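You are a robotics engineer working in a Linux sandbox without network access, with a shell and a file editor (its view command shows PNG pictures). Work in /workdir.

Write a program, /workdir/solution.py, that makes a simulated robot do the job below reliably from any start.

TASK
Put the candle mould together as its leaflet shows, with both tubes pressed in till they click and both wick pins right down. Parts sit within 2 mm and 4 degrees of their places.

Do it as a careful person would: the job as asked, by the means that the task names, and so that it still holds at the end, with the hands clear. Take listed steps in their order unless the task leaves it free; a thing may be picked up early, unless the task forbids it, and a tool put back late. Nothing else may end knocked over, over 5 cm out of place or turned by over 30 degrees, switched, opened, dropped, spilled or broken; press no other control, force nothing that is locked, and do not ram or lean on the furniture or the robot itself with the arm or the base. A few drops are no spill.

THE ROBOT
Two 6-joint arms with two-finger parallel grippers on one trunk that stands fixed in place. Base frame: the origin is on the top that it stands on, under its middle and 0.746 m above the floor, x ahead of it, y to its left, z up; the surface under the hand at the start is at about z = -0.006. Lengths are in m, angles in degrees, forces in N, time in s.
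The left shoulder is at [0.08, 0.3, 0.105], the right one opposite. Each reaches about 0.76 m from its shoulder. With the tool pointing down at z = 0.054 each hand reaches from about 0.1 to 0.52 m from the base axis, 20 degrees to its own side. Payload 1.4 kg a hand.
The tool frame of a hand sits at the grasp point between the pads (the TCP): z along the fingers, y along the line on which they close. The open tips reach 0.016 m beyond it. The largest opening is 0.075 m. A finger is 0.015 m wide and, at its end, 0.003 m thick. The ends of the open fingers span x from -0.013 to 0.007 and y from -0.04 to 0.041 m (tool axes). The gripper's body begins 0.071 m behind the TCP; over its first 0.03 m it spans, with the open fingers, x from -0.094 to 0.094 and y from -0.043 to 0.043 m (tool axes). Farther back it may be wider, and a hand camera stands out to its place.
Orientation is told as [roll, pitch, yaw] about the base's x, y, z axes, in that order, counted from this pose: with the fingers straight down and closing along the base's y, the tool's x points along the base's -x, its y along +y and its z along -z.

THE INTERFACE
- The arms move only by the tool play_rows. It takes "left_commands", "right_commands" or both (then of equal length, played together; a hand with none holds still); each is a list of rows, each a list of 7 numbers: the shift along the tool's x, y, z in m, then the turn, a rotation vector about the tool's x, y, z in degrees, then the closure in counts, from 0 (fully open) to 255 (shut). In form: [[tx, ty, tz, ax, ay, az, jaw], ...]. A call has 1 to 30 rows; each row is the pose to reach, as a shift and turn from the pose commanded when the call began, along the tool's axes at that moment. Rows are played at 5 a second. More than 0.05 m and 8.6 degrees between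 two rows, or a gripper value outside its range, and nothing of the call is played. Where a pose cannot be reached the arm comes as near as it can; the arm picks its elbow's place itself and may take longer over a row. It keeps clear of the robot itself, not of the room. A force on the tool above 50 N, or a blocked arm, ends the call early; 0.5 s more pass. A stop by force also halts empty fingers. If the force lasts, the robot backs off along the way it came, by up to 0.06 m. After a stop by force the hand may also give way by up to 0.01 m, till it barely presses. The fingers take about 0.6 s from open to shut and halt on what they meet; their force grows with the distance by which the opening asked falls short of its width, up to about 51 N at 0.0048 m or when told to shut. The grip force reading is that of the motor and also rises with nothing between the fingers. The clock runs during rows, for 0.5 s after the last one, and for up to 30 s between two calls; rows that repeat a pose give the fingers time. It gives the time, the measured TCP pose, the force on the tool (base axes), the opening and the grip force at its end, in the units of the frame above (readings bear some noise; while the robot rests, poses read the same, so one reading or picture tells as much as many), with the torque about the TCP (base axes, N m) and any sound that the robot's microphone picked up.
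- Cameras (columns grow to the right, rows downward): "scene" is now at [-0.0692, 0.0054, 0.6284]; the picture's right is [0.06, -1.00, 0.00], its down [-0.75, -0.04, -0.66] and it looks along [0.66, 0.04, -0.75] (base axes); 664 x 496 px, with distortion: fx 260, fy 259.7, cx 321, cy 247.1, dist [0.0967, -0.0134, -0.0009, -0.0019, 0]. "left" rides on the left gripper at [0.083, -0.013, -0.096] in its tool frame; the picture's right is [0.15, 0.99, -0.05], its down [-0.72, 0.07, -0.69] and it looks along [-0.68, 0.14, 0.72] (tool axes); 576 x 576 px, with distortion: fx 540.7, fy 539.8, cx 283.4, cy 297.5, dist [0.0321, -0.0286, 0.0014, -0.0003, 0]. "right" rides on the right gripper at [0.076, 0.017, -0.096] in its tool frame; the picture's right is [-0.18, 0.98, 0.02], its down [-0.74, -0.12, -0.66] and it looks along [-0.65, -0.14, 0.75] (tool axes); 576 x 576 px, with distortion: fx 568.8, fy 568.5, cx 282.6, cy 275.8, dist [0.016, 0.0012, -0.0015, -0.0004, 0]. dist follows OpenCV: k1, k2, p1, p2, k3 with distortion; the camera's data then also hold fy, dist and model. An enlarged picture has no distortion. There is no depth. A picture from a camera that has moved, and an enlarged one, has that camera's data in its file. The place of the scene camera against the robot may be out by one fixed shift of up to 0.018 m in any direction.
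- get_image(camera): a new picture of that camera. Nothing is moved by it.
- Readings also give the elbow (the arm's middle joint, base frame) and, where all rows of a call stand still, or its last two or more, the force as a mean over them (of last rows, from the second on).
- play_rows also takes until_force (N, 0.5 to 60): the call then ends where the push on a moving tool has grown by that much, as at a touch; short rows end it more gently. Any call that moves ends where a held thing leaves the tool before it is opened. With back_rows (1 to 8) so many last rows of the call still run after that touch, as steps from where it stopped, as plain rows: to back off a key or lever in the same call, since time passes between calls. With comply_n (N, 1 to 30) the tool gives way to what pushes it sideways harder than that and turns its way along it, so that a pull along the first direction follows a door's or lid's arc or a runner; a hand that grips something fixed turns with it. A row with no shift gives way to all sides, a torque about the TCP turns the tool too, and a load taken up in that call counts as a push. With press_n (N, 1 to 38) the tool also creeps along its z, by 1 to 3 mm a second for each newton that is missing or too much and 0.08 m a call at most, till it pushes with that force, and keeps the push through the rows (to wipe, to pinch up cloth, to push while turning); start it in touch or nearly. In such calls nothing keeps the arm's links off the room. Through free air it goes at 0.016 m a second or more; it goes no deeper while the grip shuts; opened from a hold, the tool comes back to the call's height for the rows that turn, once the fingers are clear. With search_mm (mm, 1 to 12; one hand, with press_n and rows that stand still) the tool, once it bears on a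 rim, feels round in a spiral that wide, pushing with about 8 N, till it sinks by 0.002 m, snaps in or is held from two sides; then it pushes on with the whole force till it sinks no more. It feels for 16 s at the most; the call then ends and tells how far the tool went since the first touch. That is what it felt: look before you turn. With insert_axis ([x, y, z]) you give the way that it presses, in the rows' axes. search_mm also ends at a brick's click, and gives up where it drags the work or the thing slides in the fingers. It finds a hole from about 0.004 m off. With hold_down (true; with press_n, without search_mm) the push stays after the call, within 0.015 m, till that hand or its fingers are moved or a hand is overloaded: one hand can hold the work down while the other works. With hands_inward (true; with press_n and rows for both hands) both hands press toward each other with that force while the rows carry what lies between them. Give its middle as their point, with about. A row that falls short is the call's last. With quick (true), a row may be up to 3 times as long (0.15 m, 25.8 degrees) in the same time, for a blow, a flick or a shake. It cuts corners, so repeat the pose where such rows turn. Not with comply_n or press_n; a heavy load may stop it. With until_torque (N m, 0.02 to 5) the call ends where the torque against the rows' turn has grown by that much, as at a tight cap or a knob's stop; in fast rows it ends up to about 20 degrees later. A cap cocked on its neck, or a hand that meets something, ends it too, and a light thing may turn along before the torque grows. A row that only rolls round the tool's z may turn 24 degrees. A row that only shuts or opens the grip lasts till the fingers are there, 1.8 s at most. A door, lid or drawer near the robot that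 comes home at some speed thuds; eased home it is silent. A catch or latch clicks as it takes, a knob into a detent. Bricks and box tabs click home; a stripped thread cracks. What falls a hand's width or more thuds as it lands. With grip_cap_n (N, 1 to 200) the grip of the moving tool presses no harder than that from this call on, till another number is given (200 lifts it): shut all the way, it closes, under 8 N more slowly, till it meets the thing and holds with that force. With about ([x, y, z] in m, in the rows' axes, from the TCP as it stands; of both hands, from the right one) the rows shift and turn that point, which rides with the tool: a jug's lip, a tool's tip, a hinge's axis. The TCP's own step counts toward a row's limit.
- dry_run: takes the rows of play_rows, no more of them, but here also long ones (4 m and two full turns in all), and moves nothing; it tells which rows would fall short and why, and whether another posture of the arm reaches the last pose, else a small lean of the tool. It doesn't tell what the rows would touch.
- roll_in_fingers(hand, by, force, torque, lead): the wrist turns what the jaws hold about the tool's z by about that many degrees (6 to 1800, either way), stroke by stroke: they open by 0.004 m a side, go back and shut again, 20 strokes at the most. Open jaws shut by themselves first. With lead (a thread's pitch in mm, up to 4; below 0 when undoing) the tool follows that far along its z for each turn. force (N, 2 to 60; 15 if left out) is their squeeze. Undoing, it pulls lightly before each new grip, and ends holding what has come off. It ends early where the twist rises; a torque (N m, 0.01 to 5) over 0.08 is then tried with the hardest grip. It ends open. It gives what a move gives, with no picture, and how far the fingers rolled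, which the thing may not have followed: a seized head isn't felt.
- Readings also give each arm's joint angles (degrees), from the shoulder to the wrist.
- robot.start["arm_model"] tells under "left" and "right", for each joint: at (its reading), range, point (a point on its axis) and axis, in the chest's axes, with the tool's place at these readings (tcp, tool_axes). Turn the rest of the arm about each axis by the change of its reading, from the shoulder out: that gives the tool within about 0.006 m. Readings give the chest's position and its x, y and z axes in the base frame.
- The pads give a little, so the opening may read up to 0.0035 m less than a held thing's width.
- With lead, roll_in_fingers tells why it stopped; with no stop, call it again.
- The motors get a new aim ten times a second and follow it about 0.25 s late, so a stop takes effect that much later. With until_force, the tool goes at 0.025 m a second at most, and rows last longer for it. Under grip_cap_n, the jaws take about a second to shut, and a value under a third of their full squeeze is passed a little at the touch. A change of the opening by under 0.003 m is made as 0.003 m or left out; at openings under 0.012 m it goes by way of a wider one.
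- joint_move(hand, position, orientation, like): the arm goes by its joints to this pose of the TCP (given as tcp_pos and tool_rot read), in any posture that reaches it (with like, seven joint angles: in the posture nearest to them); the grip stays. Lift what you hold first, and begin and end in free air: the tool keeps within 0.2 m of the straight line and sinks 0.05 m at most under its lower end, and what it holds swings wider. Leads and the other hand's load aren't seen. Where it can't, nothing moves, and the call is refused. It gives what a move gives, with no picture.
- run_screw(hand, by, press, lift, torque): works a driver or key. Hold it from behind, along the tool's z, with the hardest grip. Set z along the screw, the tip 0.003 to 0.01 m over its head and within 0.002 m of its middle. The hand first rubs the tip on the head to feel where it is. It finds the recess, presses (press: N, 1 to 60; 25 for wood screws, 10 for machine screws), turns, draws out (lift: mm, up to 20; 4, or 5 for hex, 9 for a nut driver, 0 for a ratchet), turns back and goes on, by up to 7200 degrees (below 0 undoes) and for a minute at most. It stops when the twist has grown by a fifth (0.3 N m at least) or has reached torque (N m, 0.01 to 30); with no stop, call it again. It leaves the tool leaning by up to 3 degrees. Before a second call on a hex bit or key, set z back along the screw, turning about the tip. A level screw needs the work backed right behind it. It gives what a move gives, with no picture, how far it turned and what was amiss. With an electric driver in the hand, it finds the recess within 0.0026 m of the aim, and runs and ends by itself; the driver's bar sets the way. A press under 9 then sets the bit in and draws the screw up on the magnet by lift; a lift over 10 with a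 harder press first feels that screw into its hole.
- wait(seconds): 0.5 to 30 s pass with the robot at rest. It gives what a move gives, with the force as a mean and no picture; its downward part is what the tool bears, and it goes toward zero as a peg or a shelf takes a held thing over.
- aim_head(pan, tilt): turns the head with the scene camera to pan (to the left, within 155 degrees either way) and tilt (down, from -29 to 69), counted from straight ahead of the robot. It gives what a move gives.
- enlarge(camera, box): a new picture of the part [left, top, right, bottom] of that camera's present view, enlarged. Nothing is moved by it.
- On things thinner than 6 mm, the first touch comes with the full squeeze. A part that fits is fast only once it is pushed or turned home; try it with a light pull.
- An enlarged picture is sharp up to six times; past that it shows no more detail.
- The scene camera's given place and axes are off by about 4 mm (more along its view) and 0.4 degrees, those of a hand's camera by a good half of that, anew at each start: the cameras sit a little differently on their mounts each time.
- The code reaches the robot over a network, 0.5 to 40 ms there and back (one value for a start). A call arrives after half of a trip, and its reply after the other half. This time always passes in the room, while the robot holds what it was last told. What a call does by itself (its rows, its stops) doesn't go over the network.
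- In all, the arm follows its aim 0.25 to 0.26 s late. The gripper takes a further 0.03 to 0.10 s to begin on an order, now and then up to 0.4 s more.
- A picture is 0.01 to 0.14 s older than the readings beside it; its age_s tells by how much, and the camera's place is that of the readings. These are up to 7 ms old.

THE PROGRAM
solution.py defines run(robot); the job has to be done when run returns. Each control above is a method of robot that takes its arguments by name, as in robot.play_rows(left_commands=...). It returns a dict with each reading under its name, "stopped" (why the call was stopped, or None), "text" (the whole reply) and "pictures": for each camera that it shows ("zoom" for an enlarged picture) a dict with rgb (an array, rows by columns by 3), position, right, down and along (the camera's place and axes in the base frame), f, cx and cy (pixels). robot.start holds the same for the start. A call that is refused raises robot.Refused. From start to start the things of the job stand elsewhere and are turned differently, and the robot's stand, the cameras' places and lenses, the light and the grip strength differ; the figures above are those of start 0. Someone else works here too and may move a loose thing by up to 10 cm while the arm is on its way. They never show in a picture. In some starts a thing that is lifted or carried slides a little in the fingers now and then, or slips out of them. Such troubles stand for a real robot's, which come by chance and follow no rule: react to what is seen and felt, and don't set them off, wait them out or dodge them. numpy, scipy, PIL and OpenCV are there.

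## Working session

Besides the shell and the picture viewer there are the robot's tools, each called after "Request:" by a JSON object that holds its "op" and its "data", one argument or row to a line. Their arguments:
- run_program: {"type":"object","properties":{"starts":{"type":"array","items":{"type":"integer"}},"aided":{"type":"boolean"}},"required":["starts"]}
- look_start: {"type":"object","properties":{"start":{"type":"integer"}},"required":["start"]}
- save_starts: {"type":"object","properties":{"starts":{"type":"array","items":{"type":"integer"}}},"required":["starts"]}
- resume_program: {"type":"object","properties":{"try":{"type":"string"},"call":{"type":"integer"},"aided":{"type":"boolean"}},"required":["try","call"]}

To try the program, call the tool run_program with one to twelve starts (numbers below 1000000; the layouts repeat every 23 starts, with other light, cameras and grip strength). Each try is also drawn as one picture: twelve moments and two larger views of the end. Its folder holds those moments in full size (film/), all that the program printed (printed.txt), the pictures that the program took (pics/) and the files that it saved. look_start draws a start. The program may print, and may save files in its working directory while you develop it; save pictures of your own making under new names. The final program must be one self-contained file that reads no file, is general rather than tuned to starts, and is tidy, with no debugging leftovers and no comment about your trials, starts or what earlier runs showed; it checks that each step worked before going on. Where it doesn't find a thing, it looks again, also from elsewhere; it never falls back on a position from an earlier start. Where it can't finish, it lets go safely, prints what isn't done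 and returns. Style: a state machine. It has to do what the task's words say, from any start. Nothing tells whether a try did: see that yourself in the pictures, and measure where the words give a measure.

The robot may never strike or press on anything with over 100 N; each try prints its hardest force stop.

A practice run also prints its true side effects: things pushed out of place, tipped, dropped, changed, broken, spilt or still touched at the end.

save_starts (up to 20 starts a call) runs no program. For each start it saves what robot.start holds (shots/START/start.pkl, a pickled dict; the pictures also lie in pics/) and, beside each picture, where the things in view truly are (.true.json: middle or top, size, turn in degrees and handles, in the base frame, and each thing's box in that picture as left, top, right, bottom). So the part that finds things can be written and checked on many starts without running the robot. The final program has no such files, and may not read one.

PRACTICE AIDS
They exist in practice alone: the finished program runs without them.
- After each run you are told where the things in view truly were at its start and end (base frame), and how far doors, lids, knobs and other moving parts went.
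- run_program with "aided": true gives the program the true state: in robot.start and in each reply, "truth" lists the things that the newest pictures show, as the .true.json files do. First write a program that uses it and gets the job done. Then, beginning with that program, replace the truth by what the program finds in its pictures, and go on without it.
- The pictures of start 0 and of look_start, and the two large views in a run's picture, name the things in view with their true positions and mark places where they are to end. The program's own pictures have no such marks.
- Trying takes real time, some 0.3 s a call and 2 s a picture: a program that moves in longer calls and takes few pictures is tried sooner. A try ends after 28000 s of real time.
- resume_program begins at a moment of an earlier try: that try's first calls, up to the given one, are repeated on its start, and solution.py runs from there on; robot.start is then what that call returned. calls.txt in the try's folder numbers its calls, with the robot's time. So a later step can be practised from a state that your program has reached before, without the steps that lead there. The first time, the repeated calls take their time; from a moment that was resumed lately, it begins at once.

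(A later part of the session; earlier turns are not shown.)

Request:
{"op": "run_program", "data": {
  "starts": [348,349,350,351,352,353,354,355,356,357,358,359]
}}

```text
start 348: the program ran to its end; ended at 810 s after 423 calls; force stops 0; side effects: none; picture: runs/047_start348/film.png
truly, at the start (base frame, m): candle mould foot middle [0.307, 0.062, 0.007], turned -86.0 degrees; copper pouring pan middle [0.438, 0.125, 0.006], turned -137.0 degrees; wooden wick bridge middle [0.251, -0.107, 0.004], turned -4.0 degrees; wick pin middle [0.439, -0.003, 0.058], turned -78.0 degrees; wick pin middle [0.445, -0.049, 0.058], turned -85.0 degrees; tin mould tube middle [0.198, 0.212, 0.034], turned -58.0 degrees; tin mould tube middle [0.314, 0.266, 0.034], turned -126.0 degrees; small wheel middle [0.368, -0.282, 0.03], turned -90.0 degrees; blue steel anchor middle [0.448, -0.28, 0.031], turned -90.0 degrees; peg board middle [0.356, -0.238, 0.009], turned -90.0 degrees; minute wheel middle [0.368, -0.194, 0.03], turned -90.0 degrees; escape wheel middle [0.449, -0.195, 0.03], turned -90.0 degrees; great wheel middle [0.276, -0.238, 0.03], turned -90.0 degrees; clock back plate middle [0.315, -0.45, 0.05], turned -85.0 degrees; clockwork leaflet middle [0.59, -0.477, 0.121], turned -93.0 degrees; wick pin block middle [0.443, -0.027, 0.014], turned 5.0 degrees
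truly, at the end (base frame, m): candle mould foot middle [0.307, 0.062, 0.007], turned -86.0 degrees; copper pouring pan middle [0.307, 0.063, 0.09], turned 94.0 degrees; wooden wick bridge middle [0.306, 0.063, 0.097], turned -87.0 degrees; wick pin middle [0.309, 0.03, 0.067], turned -164.0 degrees; wick pin middle [0.304, 0.095, 0.067], turned -140.0 degrees; tin mould tube middle [0.309, 0.03, 0.047], turned -100.0 degrees; tin mould tube middle [0.305, 0.095, 0.047], turned -136.0 degrees; clock back plate middle [0.315, -0.45, 0.05], turned -85.0 degrees; small wheel middle [0.368, -0.282, 0.03], turned -90.0 degrees; great wheel middle [0.276, -0.238, 0.03], turned -90.0 degrees; peg board middle [0.356, -0.238, 0.009], turned -90.0 degrees; blue steel anchor middle [0.448, -0.28, 0.031], turned -90.0 degrees; minute wheel middle [0.368, -0.194, 0.03], turned -90.0 degrees; clock dial middle [0.391, -0.672, 0.001], turned -56.0 degrees; clockwork leaflet middle [0.59, -0.477, 0.121], turned -93.0 degrees; escape wheel middle [0.449, -0.195, 0.03], turned -90.0 degrees
Setback in lift: the block isn't where it was
The candle mould is put together.

start 349: the program ran to its end; ended at 945 s after 535 calls; force stops 0; side effects: none; picture: runs/047_start349/film.png
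truly, at the start (base frame, m): candle mould foot middle [0.339, 0.05, 0.01], turned -75.0 degrees; copper pouring pan middle [0.471, 0.198, 0.008], turned -92.0 degrees; wooden wick bridge middle [0.212, -0.085, 0.006], turned -12.0 degrees; wick pin middle [0.447, -0.014, 0.066], turned -103.0 degrees; wick pin middle [0.436, -0.066, 0.066], turned -103.0 degrees; tin mould tube middle [0.227, 0.136, 0.04], turned -125.0 degrees; tin mould tube middle [0.35, 0.306, 0.04], turned -83.0 degrees; blue steel anchor middle [0.39, -0.33, 0.032], turned -100.0 degrees; escape wheel middle [0.406, -0.244, 0.032], turned -100.0 degrees; small wheel middle [0.309, -0.317, 0.032], turned -100.0 degrees; minute wheel middle [0.324, -0.228, 0.032], turned -100.0 degrees; peg board middle [0.305, -0.271, 0.011], turned -100.0 degrees; great wheel middle [0.224, -0.257, 0.032], turned -100.0 degrees; clock back plate middle [0.305, -0.473, 0.052], turned -101.0 degrees; clockwork leaflet middle [0.53, -0.518, 0.124], turned -100.0 degrees; wick pin block middle [0.444, -0.038, 0.018], turned -13.0 degrees
truly, at the end (base frame, m): candle mould foot middle [0.339, 0.05, 0.01], turned -75.0 degrees; copper pouring pan middle [0.339, 0.05, 0.102], turned -74.0 degrees; wooden wick bridge middle [0.338, 0.05, 0.109], turned -74.0 degrees; wick pin middle [0.348, 0.015, 0.076], turned -104.0 degrees; wick pin middle [0.33, 0.085, 0.076], turned -148.0 degrees; tin mould tube middle [0.348, 0.015, 0.054], turned -156.0 degrees; tin mould tube middle [0.33, 0.085, 0.054], turned -109.0 degrees; clock back plate middle [0.305, -0.473, 0.052], turned -101.0 degrees; small wheel middle [0.309, -0.317, 0.032], turned -100.0 degrees; blue steel anchor middle [0.39, -0.33, 0.032], turned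 -100.0 degrees; great wheel middle [0.224, -0.257, 0.032], turned -100.0 degrees; peg board middle [0.305, -0.271, 0.011], turned -100.0 degrees; clock dial middle [0.303, -0.657, 0.002], turned -127.0 degrees; minute wheel middle [0.324, -0.228, 0.032], turned -100.0 degrees; clockwork leaflet middle [0.53, -0.518, 0.124], turned -100.0 degrees; escape wheel middle [0.406, -0.244, 0.032], turned -100.0 degrees
Setback in lift: the left hand doesn't see the tube
Setback in recover: the left hand doesn't see the tube
Setback in inspect: the tube hasn't clicked
Setback in inspect: no more parts sit right than before
The candle mould is put together.

start 350: the program ran to its end; ended at 800 s after 430 calls; force stops 0; side effects: none; picture: runs/047_start350/film.png
truly, at the start (base frame, m): candle mould foot middle [0.27, 0.039, 0.012], turned -115.0 degrees; copper pouring pan middle [0.475, 0.189, 0.01], turned -83.0 degrees; wooden wick bridge middle [0.222, -0.083, 0.008], turned -10.0 degrees; wick pin middle [0.429, 0.037, 0.063], turned -77.0 degrees; wick pin middle [0.44, -0.006, 0.063], turned -77.0 degrees; tin mould tube middle [0.263, 0.172, 0.038], turned -51.0 degrees; tin mould tube middle [0.376, 0.195, 0.038], turned -116.0 degrees; blue steel anchor middle [0.411, -0.336, 0.034], turned -96.0 degrees; escape wheel middle [0.42, -0.251, 0.034], turned -96.0 degrees; small wheel middle [0.33, -0.329, 0.034], turned -96.0 degrees; minute wheel middle [0.339, -0.241, 0.034], turned -96.0 degrees; peg board middle [0.324, -0.284, 0.013], turned -96.0 degrees; great wheel middle [0.244, -0.276, 0.034], turned -96.0 degrees; clock back plate middle [0.26, -0.5, 0.059], turned -79.0 degrees; clockwork leaflet middle [0.565, -0.515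, 0.13], turned -96.0 degrees; wick pin block middle [0.435, 0.016, 0.018], turned 13.0 degrees
truly, at the end (base frame, m): candle mould foot middle [0.27, 0.039, 0.012], turned -115.0 degrees; copper pouring pan middle [0.269, 0.04, 0.095], turned -115.0 degrees; wooden wick bridge middle [0.27, 0.04, 0.102], turned 65.0 degrees; wick pin middle [0.284, 0.07, 0.072], turned -42.0 degrees; wick pin middle [0.256, 0.009, 0.072], turned -43.0 degrees; tin mould tube middle [0.256, 0.009, 0.052], turned -105.0 degrees; tin mould tube middle [0.284, 0.069, 0.052], turned -125.0 degrees; clock back plate middle [0.26, -0.5, 0.059], turned -79.0 degrees; small wheel middle [0.33, -0.329, 0.034], turned -96.0 degrees; great wheel middle [0.244, -0.276, 0.034], turned -96.0 degrees; blue steel anchor middle [0.411, -0.336, 0.034], turned -96.0 degrees; peg board middle [0.324, -0.284, 0.013], turned -96.0 degrees; minute wheel middle [0.339, -0.241, 0.034], turned -96.0 degrees; clock dial middle [0.332, -0.658, 0.004], turned -107.0 degrees; escape wheel middle [0.42, -0.251, 0.034], turned -96.0 degrees; clockwork leaflet middle [0.565, -0.515, 0.13], turned -96.0 degrees
The candle mould is put together.

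start 351: the program ran to its end; ended at 768 s after 409 calls; force stops 0; side effects: none; picture: runs/047_start351/film.png
truly, at the start (base frame, m): candle mould foot middle [0.258, 0.09, 0.012], turned -94.0 degrees; copper pouring pan middle [0.376, 0.187, 0.01], turned -101.0 degrees; wooden wick bridge middle [0.256, -0.073, 0.008], turned 17.0 degrees; wick pin middle [0.386, 0.043, 0.061], turned -75.0 degrees; wick pin middle [0.399, 0.002, 0.061], turned -75.0 degrees; tin mould tube middle [0.232, 0.198, 0.038], turned -92.0 degrees; tin mould tube middle [0.393, 0.31, 0.038], turned -62.0 degrees; blue steel anchor middle [0.393, -0.287, 0.035], turned -98.0 degrees; small wheel middle [0.313, -0.278, 0.035], turned -98.0 degrees; escape wheel middle [0.405, -0.202, 0.035], turned -98.0 degrees; minute wheel middle [0.325, -0.19, 0.035], turned -98.0 degrees; peg board middle [0.308, -0.232, 0.014], turned -98.0 degrees; great wheel middle [0.228, -0.222, 0.035], turned -98.0 degrees; clockwork leaflet middle [0.557, -0.441, 0.131], turned -92.0 degrees; clock back plate middle [0.288, -0.447, 0.057], turned -82.0 degrees; candle mould leaflet middle [0.568, 0.145, 0.131], turned -92.0 degrees
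truly, at the end (base frame, m): candle mould foot middle [0.258, 0.09, 0.012], turned -94.0 degrees; copper pouring pan middle [0.258, 0.09, 0.092], turned -94.0 degrees; wooden wick bridge middle [0.258, 0.09, 0.099], turned -94.0 degrees; wick pin middle [0.26, 0.122, 0.07], turned -124.0 degrees; wick pin middle [0.256, 0.059, 0.07], turned -124.0 degrees; tin mould tube middle [0.26, 0.122, 0.051], turned -32.0 degrees; tin mould tube middle [0.256, 0.059, 0.051], turned -99.0 degrees; clock back plate middle [0.288, -0.447, 0.057], turned -82.0 degrees; small wheel middle [0.313, -0.278, 0.035], turned -98.0 degrees; clock dial middle [0.334, -0.608, 0.005], turned -114.0 degrees; blue steel anchor middle [0.393, -0.287, 0.035], turned -98.0 degrees; great wheel middle [0.228, -0.222, 0.035], turned -98.0 degrees; peg board middle [0.308, -0.232, 0.014], turned -98.0 degrees; minute wheel middle [0.325, -0.19, 0.035], turned -98.0 degrees; clockwork leaflet middle [0.557, -0.441, 0.131], turned -92.0 degrees; escape wheel middle [0.405, -0.202, 0.035], turned -98.0 degrees
The candle mould is put together.

start 352: the program ran to its end; ended at 797 s after 435 calls; force stops 0; side effects: none; picture: runs/047_start352/film.png
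truly, at the start (base frame, m): candle mould foot middle [0.313, 0.09, 0.004], turned -47.0 degrees; copper pouring pan middle [0.461, 0.251, 0.002], turned -121.0 degrees; wooden wick bridge middle [0.258, -0.082, 0.0], turned -48.0 degrees; wick pin middle [0.435, 0.062, 0.055], turned -77.0 degrees; wick pin middle [0.448, 0.018, 0.055], turned -77.0 degrees; tin mould tube middle [0.428, 0.157, 0.03], turned -106.0 degrees; tin mould tube middle [0.231, 0.294, 0.03], turned -96.0 degrees; blue steel anchor middle [0.432, -0.294, 0.029], turned -92.0 degrees; small wheel middle [0.347, -0.293, 0.029], turned -92.0 degrees; escape wheel middle [0.437, -0.204, 0.029], turned -92.0 degrees; minute wheel middle [0.35, -0.199, 0.029], turned -92.0 degrees; peg board middle [0.336, -0.245, 0.006], turned -92.0 degrees; great wheel middle [0.251, -0.242, 0.029], turned -92.0 degrees; clock back plate middle [0.288, -0.444, 0.046], turned -95.0 degrees; clockwork leaflet middle [0.591, -0.453, 0.126], turned -91.0 degrees; wick pin block middle [0.44, 0.041, 0.011], turned 13.0 degrees
truly, at the end (base frame, m): candle mould foot middle [0.313, 0.09, 0.004], turned -47.0 degrees; copper pouring pan middle [0.314, 0.09, 0.087], turned 133.0 degrees; wooden wick bridge middle [0.314, 0.09, 0.093], turned -47.0 degrees; wick pin middle [0.291, 0.114, 0.063], turned -92.0 degrees; wick pin middle [0.336, 0.066, 0.064], turned -91.0 degrees; tin mould tube middle [0.336, 0.066, 0.044], turned 168.0 degrees; tin mould tube middle [0.291, 0.114, 0.044], turned -155.0 degrees; clock back plate middle [0.288, -0.444, 0.046], turned -95.0 degrees; small wheel middle [0.347, -0.293, 0.029], turned -92.0 degrees; great wheel middle [0.251, -0.242, 0.029], turned -92.0 degrees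; blue steel anchor middle [0.432, -0.294, 0.029], turned -92.0 degrees; clock dial middle [0.361, -0.641, -0.003], turned -44.0 degrees; peg board middle [0.336, -0.245, 0.006], turned -92.0 degrees; minute wheel middle [0.35, -0.199, 0.029], turned -92.0 degrees; clockwork leaflet middle [0.591, -0.453, 0.126], turned -91.0 degrees; escape wheel middle [0.437, -0.204, 0.029], turned -92.0 degrees
The candle mould is put together.

start 353: the program ran to its end; ended at 810 s after 456 calls; force stops 0; side effects: none; picture: runs/047_start353/film.png
truly, at the start (base frame, m): candle mould foot middle [0.26, 0.041, 0.013], turned -100.0 degrees; copper pouring pan middle [0.439, 0.19, 0.011], turned -86.0 degrees; wooden wick bridge middle [0.193, -0.071, 0.009], turned -43.0 degrees; wick pin middle [0.374, 0.029, 0.068], turned -81.0 degrees; wick pin middle [0.384, -0.021, 0.068], turned -81.0 degrees; tin mould tube middle [0.309, 0.198, 0.042], turned -109.0 degrees; tin mould tube middle [0.332, 0.264, 0.042], turned -126.0 degrees; escape wheel middle [0.376, -0.251, 0.035], turned -108.0 degrees; blue steel anchor middle [0.349, -0.334, 0.034], turned -108.0 degrees; minute wheel middle [0.297, -0.224, 0.035], turned -108.0 degrees; small wheel middle [0.27, -0.311, 0.035], turned -108.0 degrees; peg board middle [0.272, -0.264, 0.014], turned -108.0 degrees; great wheel middle [0.194, -0.239, 0.035], turned -108.0 degrees; clockwork leaflet middle [0.48, -0.533, 0.126], turned -102.0 degrees; clock back plate middle [0.232, -0.478, 0.062], turned -110.0 degrees; wick pin block middle [0.38, 0.003, 0.02], turned 9.0 degrees
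truly, at the end (base frame, m): candle mould foot middle [0.26, 0.041, 0.013], turned -100.0 degrees; copper pouring pan middle [0.26, 0.042, 0.103], turned -100.0 degrees; wooden wick bridge middle [0.26, 0.042, 0.111], turned -100.0 degrees; wick pin middle [0.266, 0.077, 0.078], turned -59.0 degrees; wick pin middle [0.254, 0.006, 0.078], turned -21.0 degrees; tin mould tube middle [0.254, 0.006, 0.056], turned -146.0 degrees; tin mould tube middle [0.266, 0.076, 0.056], turned 151.0 degrees; clock back plate middle [0.232, -0.478, 0.062], turned -110.0 degrees; small wheel middle [0.27, -0.311, 0.035], turned -108.0 degrees; blue steel anchor middle [0.349, -0.334, 0.034], turned -108.0 degrees; clockwork leaflet middle [0.48, -0.533, 0.126], turned -102.0 degrees; peg board middle [0.272, -0.264, 0.014], turned -108.0 degrees; great wheel middle [0.194, -0.239, 0.035], turned -108.0 degrees; minute wheel middle [0.297, -0.224, 0.035], turned -108.0 degrees; escape wheel middle [0.376, -0.251, 0.035], turned -108.0 degrees; clock dial middle [0.224, -0.688, 0.004], turned -107.0 degrees
The candle mould is put together.

start 354: the program ran to its end; ended at 808 s after 460 calls; force stops 0; side effects: none; picture: runs/047_start354/film.png
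truly, at the start (base frame, m): candle mould foot middle [0.275, 0.089, 0.008], turned -67.0 degrees; copper pouring pan middle [0.398, 0.187, 0.006], turned -95.0 degrees; wooden wick bridge middle [0.259, -0.041, 0.004], turned 2.0 degrees; wick pin middle [0.441, -0.001, 0.062], turned -82.0 degrees; wick pin middle [0.438, -0.074, 0.062], turned -75.0 degrees; tin mould tube middle [0.263, 0.274, 0.036], turned -109.0 degrees; tin mould tube middle [0.328, 0.362, 0.036], turned -65.0 degrees; small wheel middle [0.381, -0.255, 0.033], turned -88.0 degrees; blue steel anchor middle [0.471, -0.249, 0.03], turned -88.0 degrees; peg board middle [0.367, -0.206, 0.01], turned -88.0 degrees; minute wheel middle [0.377, -0.156, 0.033], turned -88.0 degrees; clock back plate middle [0.375, -0.423, 0.052], turned -79.0 degrees; escape wheel middle [0.468, -0.155, 0.033], turned -88.0 degrees; great wheel middle [0.277, -0.209, 0.033], turned -88.0 degrees; candle mould leaflet middle [0.592, 0.156, 0.12], turned -88.0 degrees; clockwork leaflet middle [0.637, -0.402, 0.12], turned -88.0 degrees
truly, at the end (base frame, m): candle mould foot middle [0.275, 0.089, 0.008], turned -67.0 degrees; copper pouring pan middle [0.274, 0.09, 0.096], turned -67.0 degrees; wooden wick bridge middle [0.275, 0.089, 0.103], turned -67.0 degrees; wick pin middle [0.288, 0.057, 0.071], turned -116.0 degrees; wick pin middle [0.261, 0.122, 0.072], turned -110.0 degrees; tin mould tube middle [0.261, 0.121, 0.051], turned -172.0 degrees; tin mould tube middle [0.288, 0.057, 0.051], turned -115.0 degrees; clock back plate middle [0.375, -0.423, 0.052], turned -79.0 degrees; small wheel middle [0.381, -0.255, 0.033], turned -88.0 degrees; great wheel middle [0.277, -0.209, 0.033], turned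 -88.0 degrees; clock dial middle [0.424, -0.602, 0.0], turned -61.0 degrees; peg board middle [0.367, -0.206, 0.01], turned -88.0 degrees; blue steel anchor middle [0.471, -0.249, 0.03], turned -88.0 degrees; minute wheel middle [0.377, -0.156, 0.033], turned -88.0 degrees; clock front plate middle [0.41, -0.745, 0.016], turned -88.0 degrees; plate rest middle [0.41, -0.745, 0.001], turned -88.0 degrees
The candle mould is put together.

start 355: the program ran to its end; ended at 803 s after 440 calls; force stops 0; side effects: none; picture: runs/047_start355/film.png
truly, at the start (base frame, m): candle mould foot middle [0.25, 0.136, 0.007], turned -87.0 degrees; copper pouring pan middle [0.419, 0.243, 0.005], turned -75.0 degrees; wooden wick bridge middle [0.3, -0.054, 0.002], turned 2.0 degrees; wick pin middle [0.426, 0.12, 0.063], turned -103.0 degrees; wick pin middle [0.414, 0.068, 0.063], turned -103.0 degrees; tin mould tube middle [0.227, 0.267, 0.036], turned -91.0 degrees; tin mould tube middle [0.305, 0.297, 0.036], turned -56.0 degrees; blue steel anchor middle [0.389, -0.295, 0.029], turned -96.0 degrees; escape wheel middle [0.398, -0.2, 0.032], turned -96.0 degrees; small wheel middle [0.298, -0.288, 0.032], turned -96.0 degrees; minute wheel middle [0.308, -0.189, 0.032], turned -96.0 degrees; peg board middle [0.29, -0.237, 0.009], turned -96.0 degrees; clockwork leaflet middle [0.532, -0.468, 0.131], turned -96.0 degrees; wick pin block middle [0.42, 0.096, 0.014], turned -13.0 degrees; great wheel middle [0.2, -0.228, 0.032], turned -96.0 degrees; clock back plate middle [0.237, -0.438, 0.048], turned -93.0 degrees
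truly, at the end (base frame, m): candle mould foot middle [0.25, 0.136, 0.007], turned -87.0 degrees; copper pouring pan middle [0.249, 0.137, 0.098], turned -86.0 degrees; wooden wick bridge middle [0.25, 0.136, 0.105], turned -86.0 degrees; wick pin middle [0.252, 0.1, 0.072], turned -159.0 degrees; wick pin middle [0.247, 0.172, 0.073], turned -146.0 degrees; tin mould tube middle [0.252, 0.1, 0.051], turned -147.0 degrees; tin mould tube middle [0.248, 0.172, 0.051], turned -80.0 degrees; clock back plate middle [0.237, -0.438, 0.048], turned -93.0 degrees; small wheel middle [0.298, -0.288, 0.032], turned -96.0 degrees; blue steel anchor middle [0.389, -0.295, 0.029], turned -96.0 degrees; clock dial middle [0.297, -0.634, -0.001], turned -88.0 degrees; clockwork leaflet middle [0.532, -0.468, 0.131], turned -96.0 degrees; great wheel middle [0.2, -0.228, 0.032], turned -96.0 degrees; peg board middle [0.29, -0.237, 0.009], turned -96.0 degrees; minute wheel middle [0.308, -0.189, 0.032], turned -96.0 degrees; escape wheel middle [0.398, -0.2, 0.032], turned -96.0 degrees
The candle mould is put together.

start 356: the program ran to its end; ended at 892 s after 497 calls; force stops 0; side effects: none; picture: runs/047_start356/film.png
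truly, at the start (base frame, m): candle mould foot middle [0.296, 0.094, 0.012], turned -99.0 degrees; copper pouring pan middle [0.423, 0.154, 0.01], turned -84.0 degrees; wooden wick bridge middle [0.243, -0.059, 0.008], turned -19.0 degrees; wick pin middle [0.444, -0.014, 0.069], turned -102.0 degrees; wick pin middle [0.435, -0.063, 0.069], turned -102.0 degrees; tin mould tube middle [0.281, 0.229, 0.042], turned -81.0 degrees; tin mould tube middle [0.346, 0.249, 0.042], turned -68.0 degrees; blue steel anchor middle [0.393, -0.321, 0.035], turned -99.0 degrees; escape wheel middle [0.407, -0.237, 0.033], turned -99.0 degrees; small wheel middle [0.314, -0.31, 0.033], turned -99.0 degrees; minute wheel middle [0.328, -0.223, 0.033], turned -99.0 degrees; peg board middle [0.309, -0.265, 0.013], turned -99.0 degrees; great wheel middle [0.23, -0.252, 0.033], turned -99.0 degrees; clock back plate middle [0.297, -0.476, 0.055], turned -89.0 degrees; clockwork leaflet middle [0.537, -0.509, 0.129], turned -99.0 degrees; wick pin block middle [0.44, -0.039, 0.02], turned -13.0 degrees
truly, at the end (base frame, m): candle mould foot middle [0.296, 0.094, 0.012], turned -99.0 degrees; copper pouring pan middle [0.296, 0.094, 0.104], turned -101.0 degrees; wooden wick bridge middle [0.296, 0.094, 0.112], turned -100.0 degrees; wick pin middle [0.303, 0.13, 0.079], turned -86.0 degrees; wick pin middle [0.29, 0.058, 0.079], turned -35.0 degrees; tin mould tube middle [0.302, 0.13, 0.057], turned -31.0 degrees; tin mould tube middle [0.29, 0.058, 0.057], turned -103.0 degrees; clock back plate middle [0.297, -0.476, 0.055], turned -89.0 degrees; small wheel middle [0.314, -0.31, 0.033], turned -99.0 degrees; blue steel anchor middle [0.393, -0.321, 0.035], turned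 -99.0 degrees; great wheel middle [0.23, -0.252, 0.033], turned -99.0 degrees; peg board middle [0.309, -0.265, 0.013], turned -99.0 degrees; minute wheel middle [0.328, -0.223, 0.033], turned -99.0 degrees; clockwork leaflet middle [0.537, -0.509, 0.129], turned -99.0 degrees; escape wheel middle [0.407, -0.237, 0.033], turned -99.0 degrees; clock dial middle [0.318, -0.689, 0.004], turned -106.0 degrees
Setback in grasp: the left hand doesn't get to the pin
The candle mould is put together.

start 357: the program ran to its end; ended at 819 s after 436 calls; force stops 0; side effects: none; picture: runs/047_start357/film.png
truly, at the start (base frame, m): candle mould foot middle [0.308, 0.014, 0.005], turned -100.0 degrees; copper pouring pan middle [0.431, 0.185, 0.003], turned -98.0 degrees; wooden wick bridge middle [0.229, -0.089, 0.001], turned -36.0 degrees; wick pin middle [0.422, 0.014, 0.057], turned -70.0 degrees; wick pin middle [0.439, -0.031, 0.057], turned -70.0 degrees; tin mould tube middle [0.217, 0.108, 0.032], turned -99.0 degrees; tin mould tube middle [0.332, 0.149, 0.032], turned -143.0 degrees; escape wheel middle [0.371, -0.285, 0.03], turned -103.0 degrees; blue steel anchor middle [0.349, -0.373, 0.029], turned -103.0 degrees; minute wheel middle [0.287, -0.263, 0.03], turned -103.0 degrees; small wheel middle [0.265, -0.355, 0.03], turned -103.0 degrees; peg board middle [0.264, -0.306, 0.008], turned -103.0 degrees; great wheel middle [0.181, -0.286, 0.03], turned -103.0 degrees; clockwork leaflet middle [0.473, -0.565, 0.129], turned -103.0 degrees; candle mould leaflet middle [0.594, -0.058, 0.129], turned -102.0 degrees; clock back plate middle [0.215, -0.516, 0.052], turned -112.0 degrees
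truly, at the end (base frame, m): candle mould foot middle [0.308, 0.014, 0.005], turned -100.0 degrees; copper pouring pan middle [0.307, 0.014, 0.089], turned -100.0 degrees; wooden wick bridge middle [0.308, 0.014, 0.096], turned -100.0 degrees; wick pin middle [0.302, -0.018, 0.066], turned -5.0 degrees; wick pin middle [0.313, 0.047, 0.065], turned -2.0 degrees; tin mould tube middle [0.313, 0.047, 0.046], turned -50.0 degrees; tin mould tube middle [0.302, -0.018, 0.046], turned -165.0 degrees; small wheel middle [0.265, -0.355, 0.03], turned -103.0 degrees; clock back plate middle [0.215, -0.516, 0.052], turned -112.0 degrees; blue steel anchor middle [0.349, -0.373, 0.029], turned -103.0 degrees; peg board middle [0.264, -0.306, 0.008], turned -103.0 degrees; great wheel middle [0.181, -0.286, 0.03], turned -103.0 degrees; minute wheel middle [0.287, -0.263, 0.03], turned -103.0 degrees; clockwork leaflet middle [0.473, -0.565, 0.129], turned -103.0 degrees; escape wheel middle [0.371, -0.285, 0.03], turned -103.0 degrees; clock dial middle [0.242, -0.721, -0.002], turned -106.0 degrees
Setback in grasp: the right hand doesn't see the tube
The candle mould is put together.

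start 358: the program ran to its end; ended at 768 s after 407 calls; force stops 0; side effects: none; picture: runs/047_start358/film.png
truly, at the start (base frame, m): candle mould foot middle [0.236, 0.112, 0.011], turned -94.0 degrees; copper pouring pan middle [0.398, 0.259, 0.009], turned -82.0 degrees; wooden wick bridge middle [0.17, -0.068, 0.007], turned -38.0 degrees; wick pin middle [0.344, 0.105, 0.065], turned -85.0 degrees; wick pin middle [0.348, 0.055, 0.065], turned -85.0 degrees; tin mould tube middle [0.308, 0.231, 0.039], turned -81.0 degrees; tin mould tube middle [0.224, 0.233, 0.039], turned -98.0 degrees; blue steel anchor middle [0.393, -0.286, 0.036], turned -93.0 degrees; small wheel middle [0.307, -0.283, 0.035], turned -93.0 degrees; escape wheel middle [0.399, -0.196, 0.035], turned -93.0 degrees; minute wheel middle [0.313, -0.189, 0.035], turned -93.0 degrees; peg board middle [0.298, -0.235, 0.013], turned -93.0 degrees; clockwork leaflet middle [0.544, -0.455, 0.127], turned -94.0 degrees; clock back plate middle [0.287, -0.45, 0.053], turned -94.0 degrees; great wheel middle [0.212, -0.23, 0.035], turned -93.0 degrees; candle mould leaflet middle [0.569, 0.129, 0.127], turned -92.0 degrees
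truly, at the end (base frame, m): candle mould foot middle [0.236, 0.112, 0.011], turned -94.0 degrees; copper pouring pan middle [0.236, 0.112, 0.098], turned -94.0 degrees; wooden wick bridge middle [0.236, 0.112, 0.106], turned -94.0 degrees; wick pin middle [0.238, 0.146, 0.074], turned -151.0 degrees; wick pin middle [0.234, 0.077, 0.074], turned -163.0 degrees; tin mould tube middle [0.239, 0.146, 0.053], turned -82.0 degrees; tin mould tube middle [0.234, 0.077, 0.053], turned -143.0 degrees; clock back plate middle [0.287, -0.45, 0.053], turned -94.0 degrees; small wheel middle [0.307, -0.283, 0.035], turned -93.0 degrees; blue steel anchor middle [0.393, -0.286, 0.036], turned -93.0 degrees; clock dial middle [0.307, -0.64, 0.003], turned -48.0 degrees; great wheel middle [0.212, -0.23, 0.035], turned -93.0 degrees; clockwork leaflet middle [0.544, -0.455, 0.127], turned -94.0 degrees; peg board middle [0.298, -0.235, 0.013], turned -93.0 degrees; minute wheel middle [0.313, -0.189, 0.035], turned -93.0 degrees; escape wheel middle [0.399, -0.196, 0.035], turned -93.0 degrees
The candle mould is put together.

start 359: the program ran to its end; ended at 1625 s after 1010 calls; force stops 0; side effects: none; picture: runs/047_start359/film.png
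truly, at the start (base frame, m): candle mould foot middle [0.261, 0.03, 0.011], turned -94.0 degrees; copper pouring pan middle [0.424, 0.122, 0.009], turned -97.0 degrees; wooden wick bridge middle [0.164, -0.124, 0.007], turned 25.0 degrees; wick pin middle [0.418, -0.013, 0.06], turned -110.0 degrees; wick pin middle [0.402, -0.057, 0.06], turned -110.0 degrees; tin mould tube middle [0.24, 0.182, 0.036], turned -70.0 degrees; tin mould tube middle [0.299, 0.187, 0.036], turned -101.0 degrees; escape wheel middle [0.374, -0.273, 0.037], turned -101.0 degrees; blue steel anchor middle [0.356, -0.364, 0.036], turned -101.0 degrees; minute wheel middle [0.287, -0.255, 0.037], turned -101.0 degrees; small wheel middle [0.27, -0.35, 0.037], turned -101.0 degrees; peg board middle [0.266, -0.3, 0.014], turned -101.0 degrees; great wheel middle [0.18, -0.284, 0.037], turned -101.0 degrees; clockwork leaflet middle [0.487, -0.554, 0.122], turned -99.0 degrees; wick pin block middle [0.412, -0.034, 0.017], turned -20.0 degrees; clock back plate middle [0.232, -0.509, 0.06], turned -110.0 degrees
truly, at the end (base frame, m): candle mould foot middle [0.261, 0.03, 0.011], turned -94.0 degrees; copper pouring pan middle [0.261, 0.03, 0.091], turned -94.0 degrees; wooden wick bridge middle [0.261, 0.03, 0.097], turned -94.0 degrees; wick pin middle [0.259, -0.001, 0.069], turned -58.0 degrees; wick pin middle [0.263, 0.062, 0.069], turned -140.0 degrees; tin mould tube middle [0.259, -0.001, 0.049], turned 72.0 degrees; tin mould tube middle [0.264, 0.062, 0.049], turned -122.0 degrees; small wheel middle [0.27, -0.35, 0.037], turned -101.0 degrees; clock back plate middle [0.232, -0.509, 0.06], turned -110.0 degrees; blue steel anchor middle [0.356, -0.364, 0.036], turned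 -101.0 degrees; peg board middle [0.266, -0.3, 0.014], turned -101.0 degrees; great wheel middle [0.18, -0.284, 0.037], turned -101.0 degrees; minute wheel middle [0.287, -0.255, 0.037], turned -101.0 degrees; escape wheel middle [0.374, -0.273, 0.037], turned -101.0 degrees; clockwork leaflet middle [0.487, -0.554, 0.122], turned -99.0 degrees; clock dial middle [0.252, -0.707, 0.004], turned -79.0 degrees
Setback in grasp: the left hand doesn't see the tube
Setback in carry: the left arm was stopped: stopped in row 14 (left hand): the held thing left the tool; the commanded pose is now the measured one
Setback in carry: the left arm was stopped: stopped in row 8 (left hand): the held thing left the tool; the commanded pose is now the measured one
Setback in carry: the left arm was stopped: stopped in row 7 (left hand): the held thing left the tool; the commanded pose is now the measured one
Setback in align: the pin doesn't come over its seat
Setback in align: the pin doesn't come over its seat
Setback in inspect: no more parts sit right than before
Setback in inspect: no more parts sit right than before
The candle mould is put together.
```

```bash
cd /workdir; md5sum solution.py; wc -l solution.py; python3 lint.py; ls runs | tail -15; ls runs/047_start359; cat runs/047_start359/printed.txt
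```

```text
eafde0d691dda1fcd69d87517970650c  solution.py
2255 solution.py
blank 28 def unit(v):
blank 113 def box_solid(low, high, round
blank 336 class Body:
blank 743 class Setback(Exception):
False 2256
046_start336
046_start340
046_start8
047_start348
047_start349
047_start350
047_start351
047_start352
047_start353
047_start354
047_start355
047_start356
047_start357
047_start358
047_start359
calls.txt
film
film.png
pics
printed.txt
solution.py
Setback in grasp: the left hand doesn't see the tube
Setback in carry: the left arm was stopped: stopped in row 14 (left hand): the held thing left the tool; the commanded pose is now the measured one
Setback in carry: the left arm was stopped: stopped in row 8 (left hand): the held thing left the tool; the commanded pose is now the measured one
Setback in carry: the left arm was stopped: stopped in row 7 (left hand): the held thing left the tool; the commanded pose is now the measured one
Setback in align: the pin doesn't come over its seat
Setback in align: the pin doesn't come over its seat
Setback in inspect: no more parts sit right than before
Setback in inspect: no more parts sit right than before
The candle mould is put together.
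```

View /workdir/runs/047_start359/film.png

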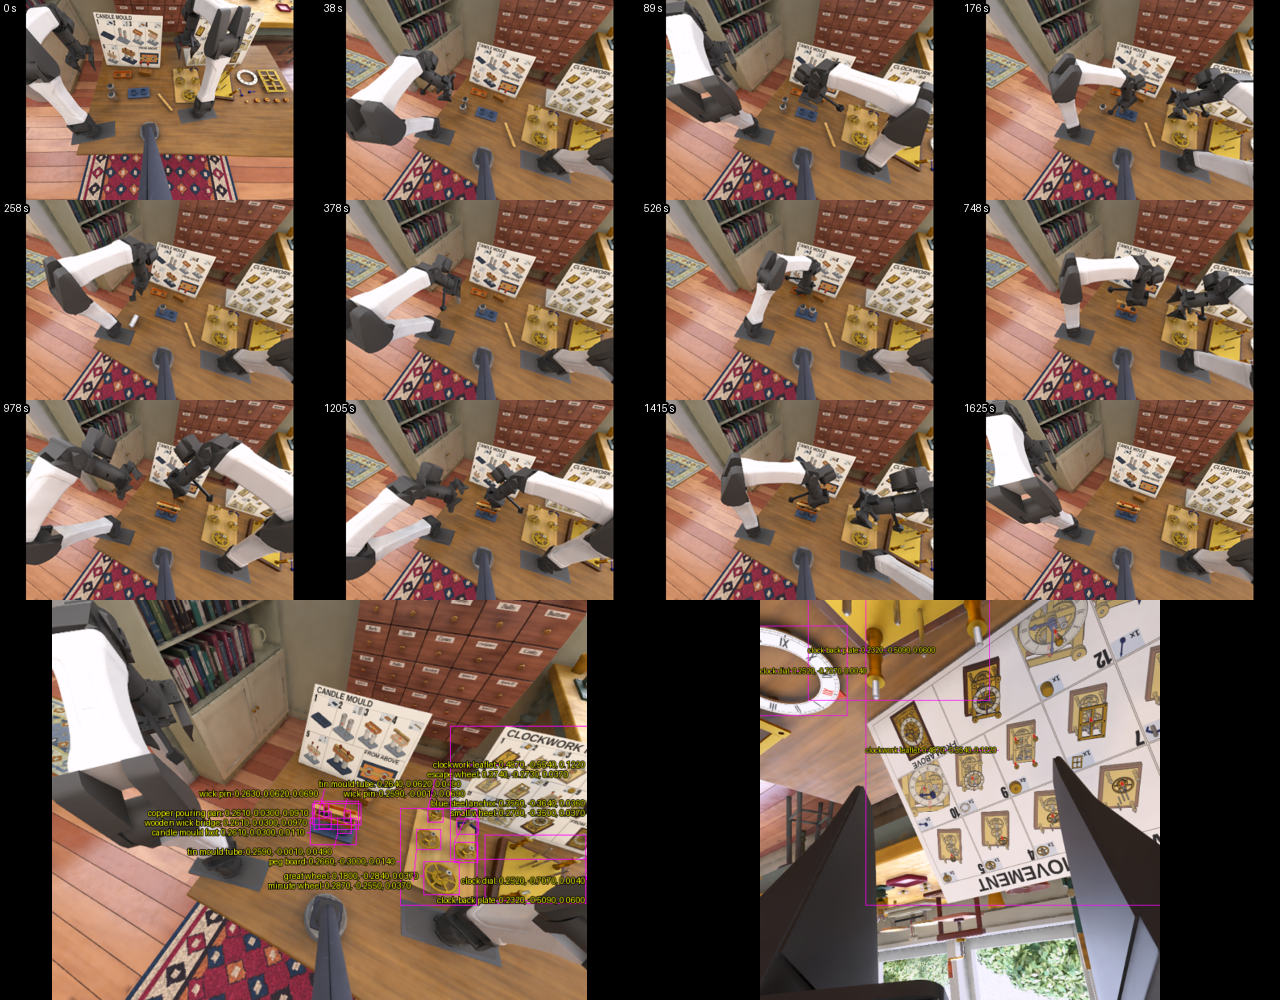

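```bash
cd /workdir; head -5 runs/047_start359/calls.txt | cut -c1-250; grep -n -i "left the tool" runs/047_start359/calls.txt | cut -c1-300; cat slips.sh
```

```text
1 4.3 s play_rows
2 8.6 s play_rows
3 9.9 s aim_head
4 9.9 s get_image
5 10.1 s enlarge
for f in $(grep -l "!! .*held thing left" runs/$1*/trace.txt); do d=$(dirname $f); echo "== $d"; grep -n "!! .*held thing" $f | while IFS=: read n rest; do head -$n $f | grep "chosen" | tail -1 | cut -c1-50 | tr '\n' ' '; head -$n $f | grep "==" | tail -1| tr '\n' ' ';  echo "$rest" | cut -c25-45| tr '\n' ' '; c=$(echo $rest | cut -d' ' -f1); g=$(head -$n $f | grep gripped | tail -1 | awk '{print $1}'); echo; for x in $g $c; do grep -A20 "^#$x " $d/texts.txt | grep -E "^t:|tcp_pos" | head -3| tr '\n' ' '; echo; done; k=$(head -$n $f | grep chosen | tail -1 | awk '{print $4}' | tr -d '_!'); tail -n +$n $f | sed '/== choose/q' | grep "confirm $k\|thud" | awk '$5>0.5' | cut -c1-80; done; done
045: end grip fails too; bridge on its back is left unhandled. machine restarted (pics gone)
046: regression on starts with a far-moved part or real slips (src_046)
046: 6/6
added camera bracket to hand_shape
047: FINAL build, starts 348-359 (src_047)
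```

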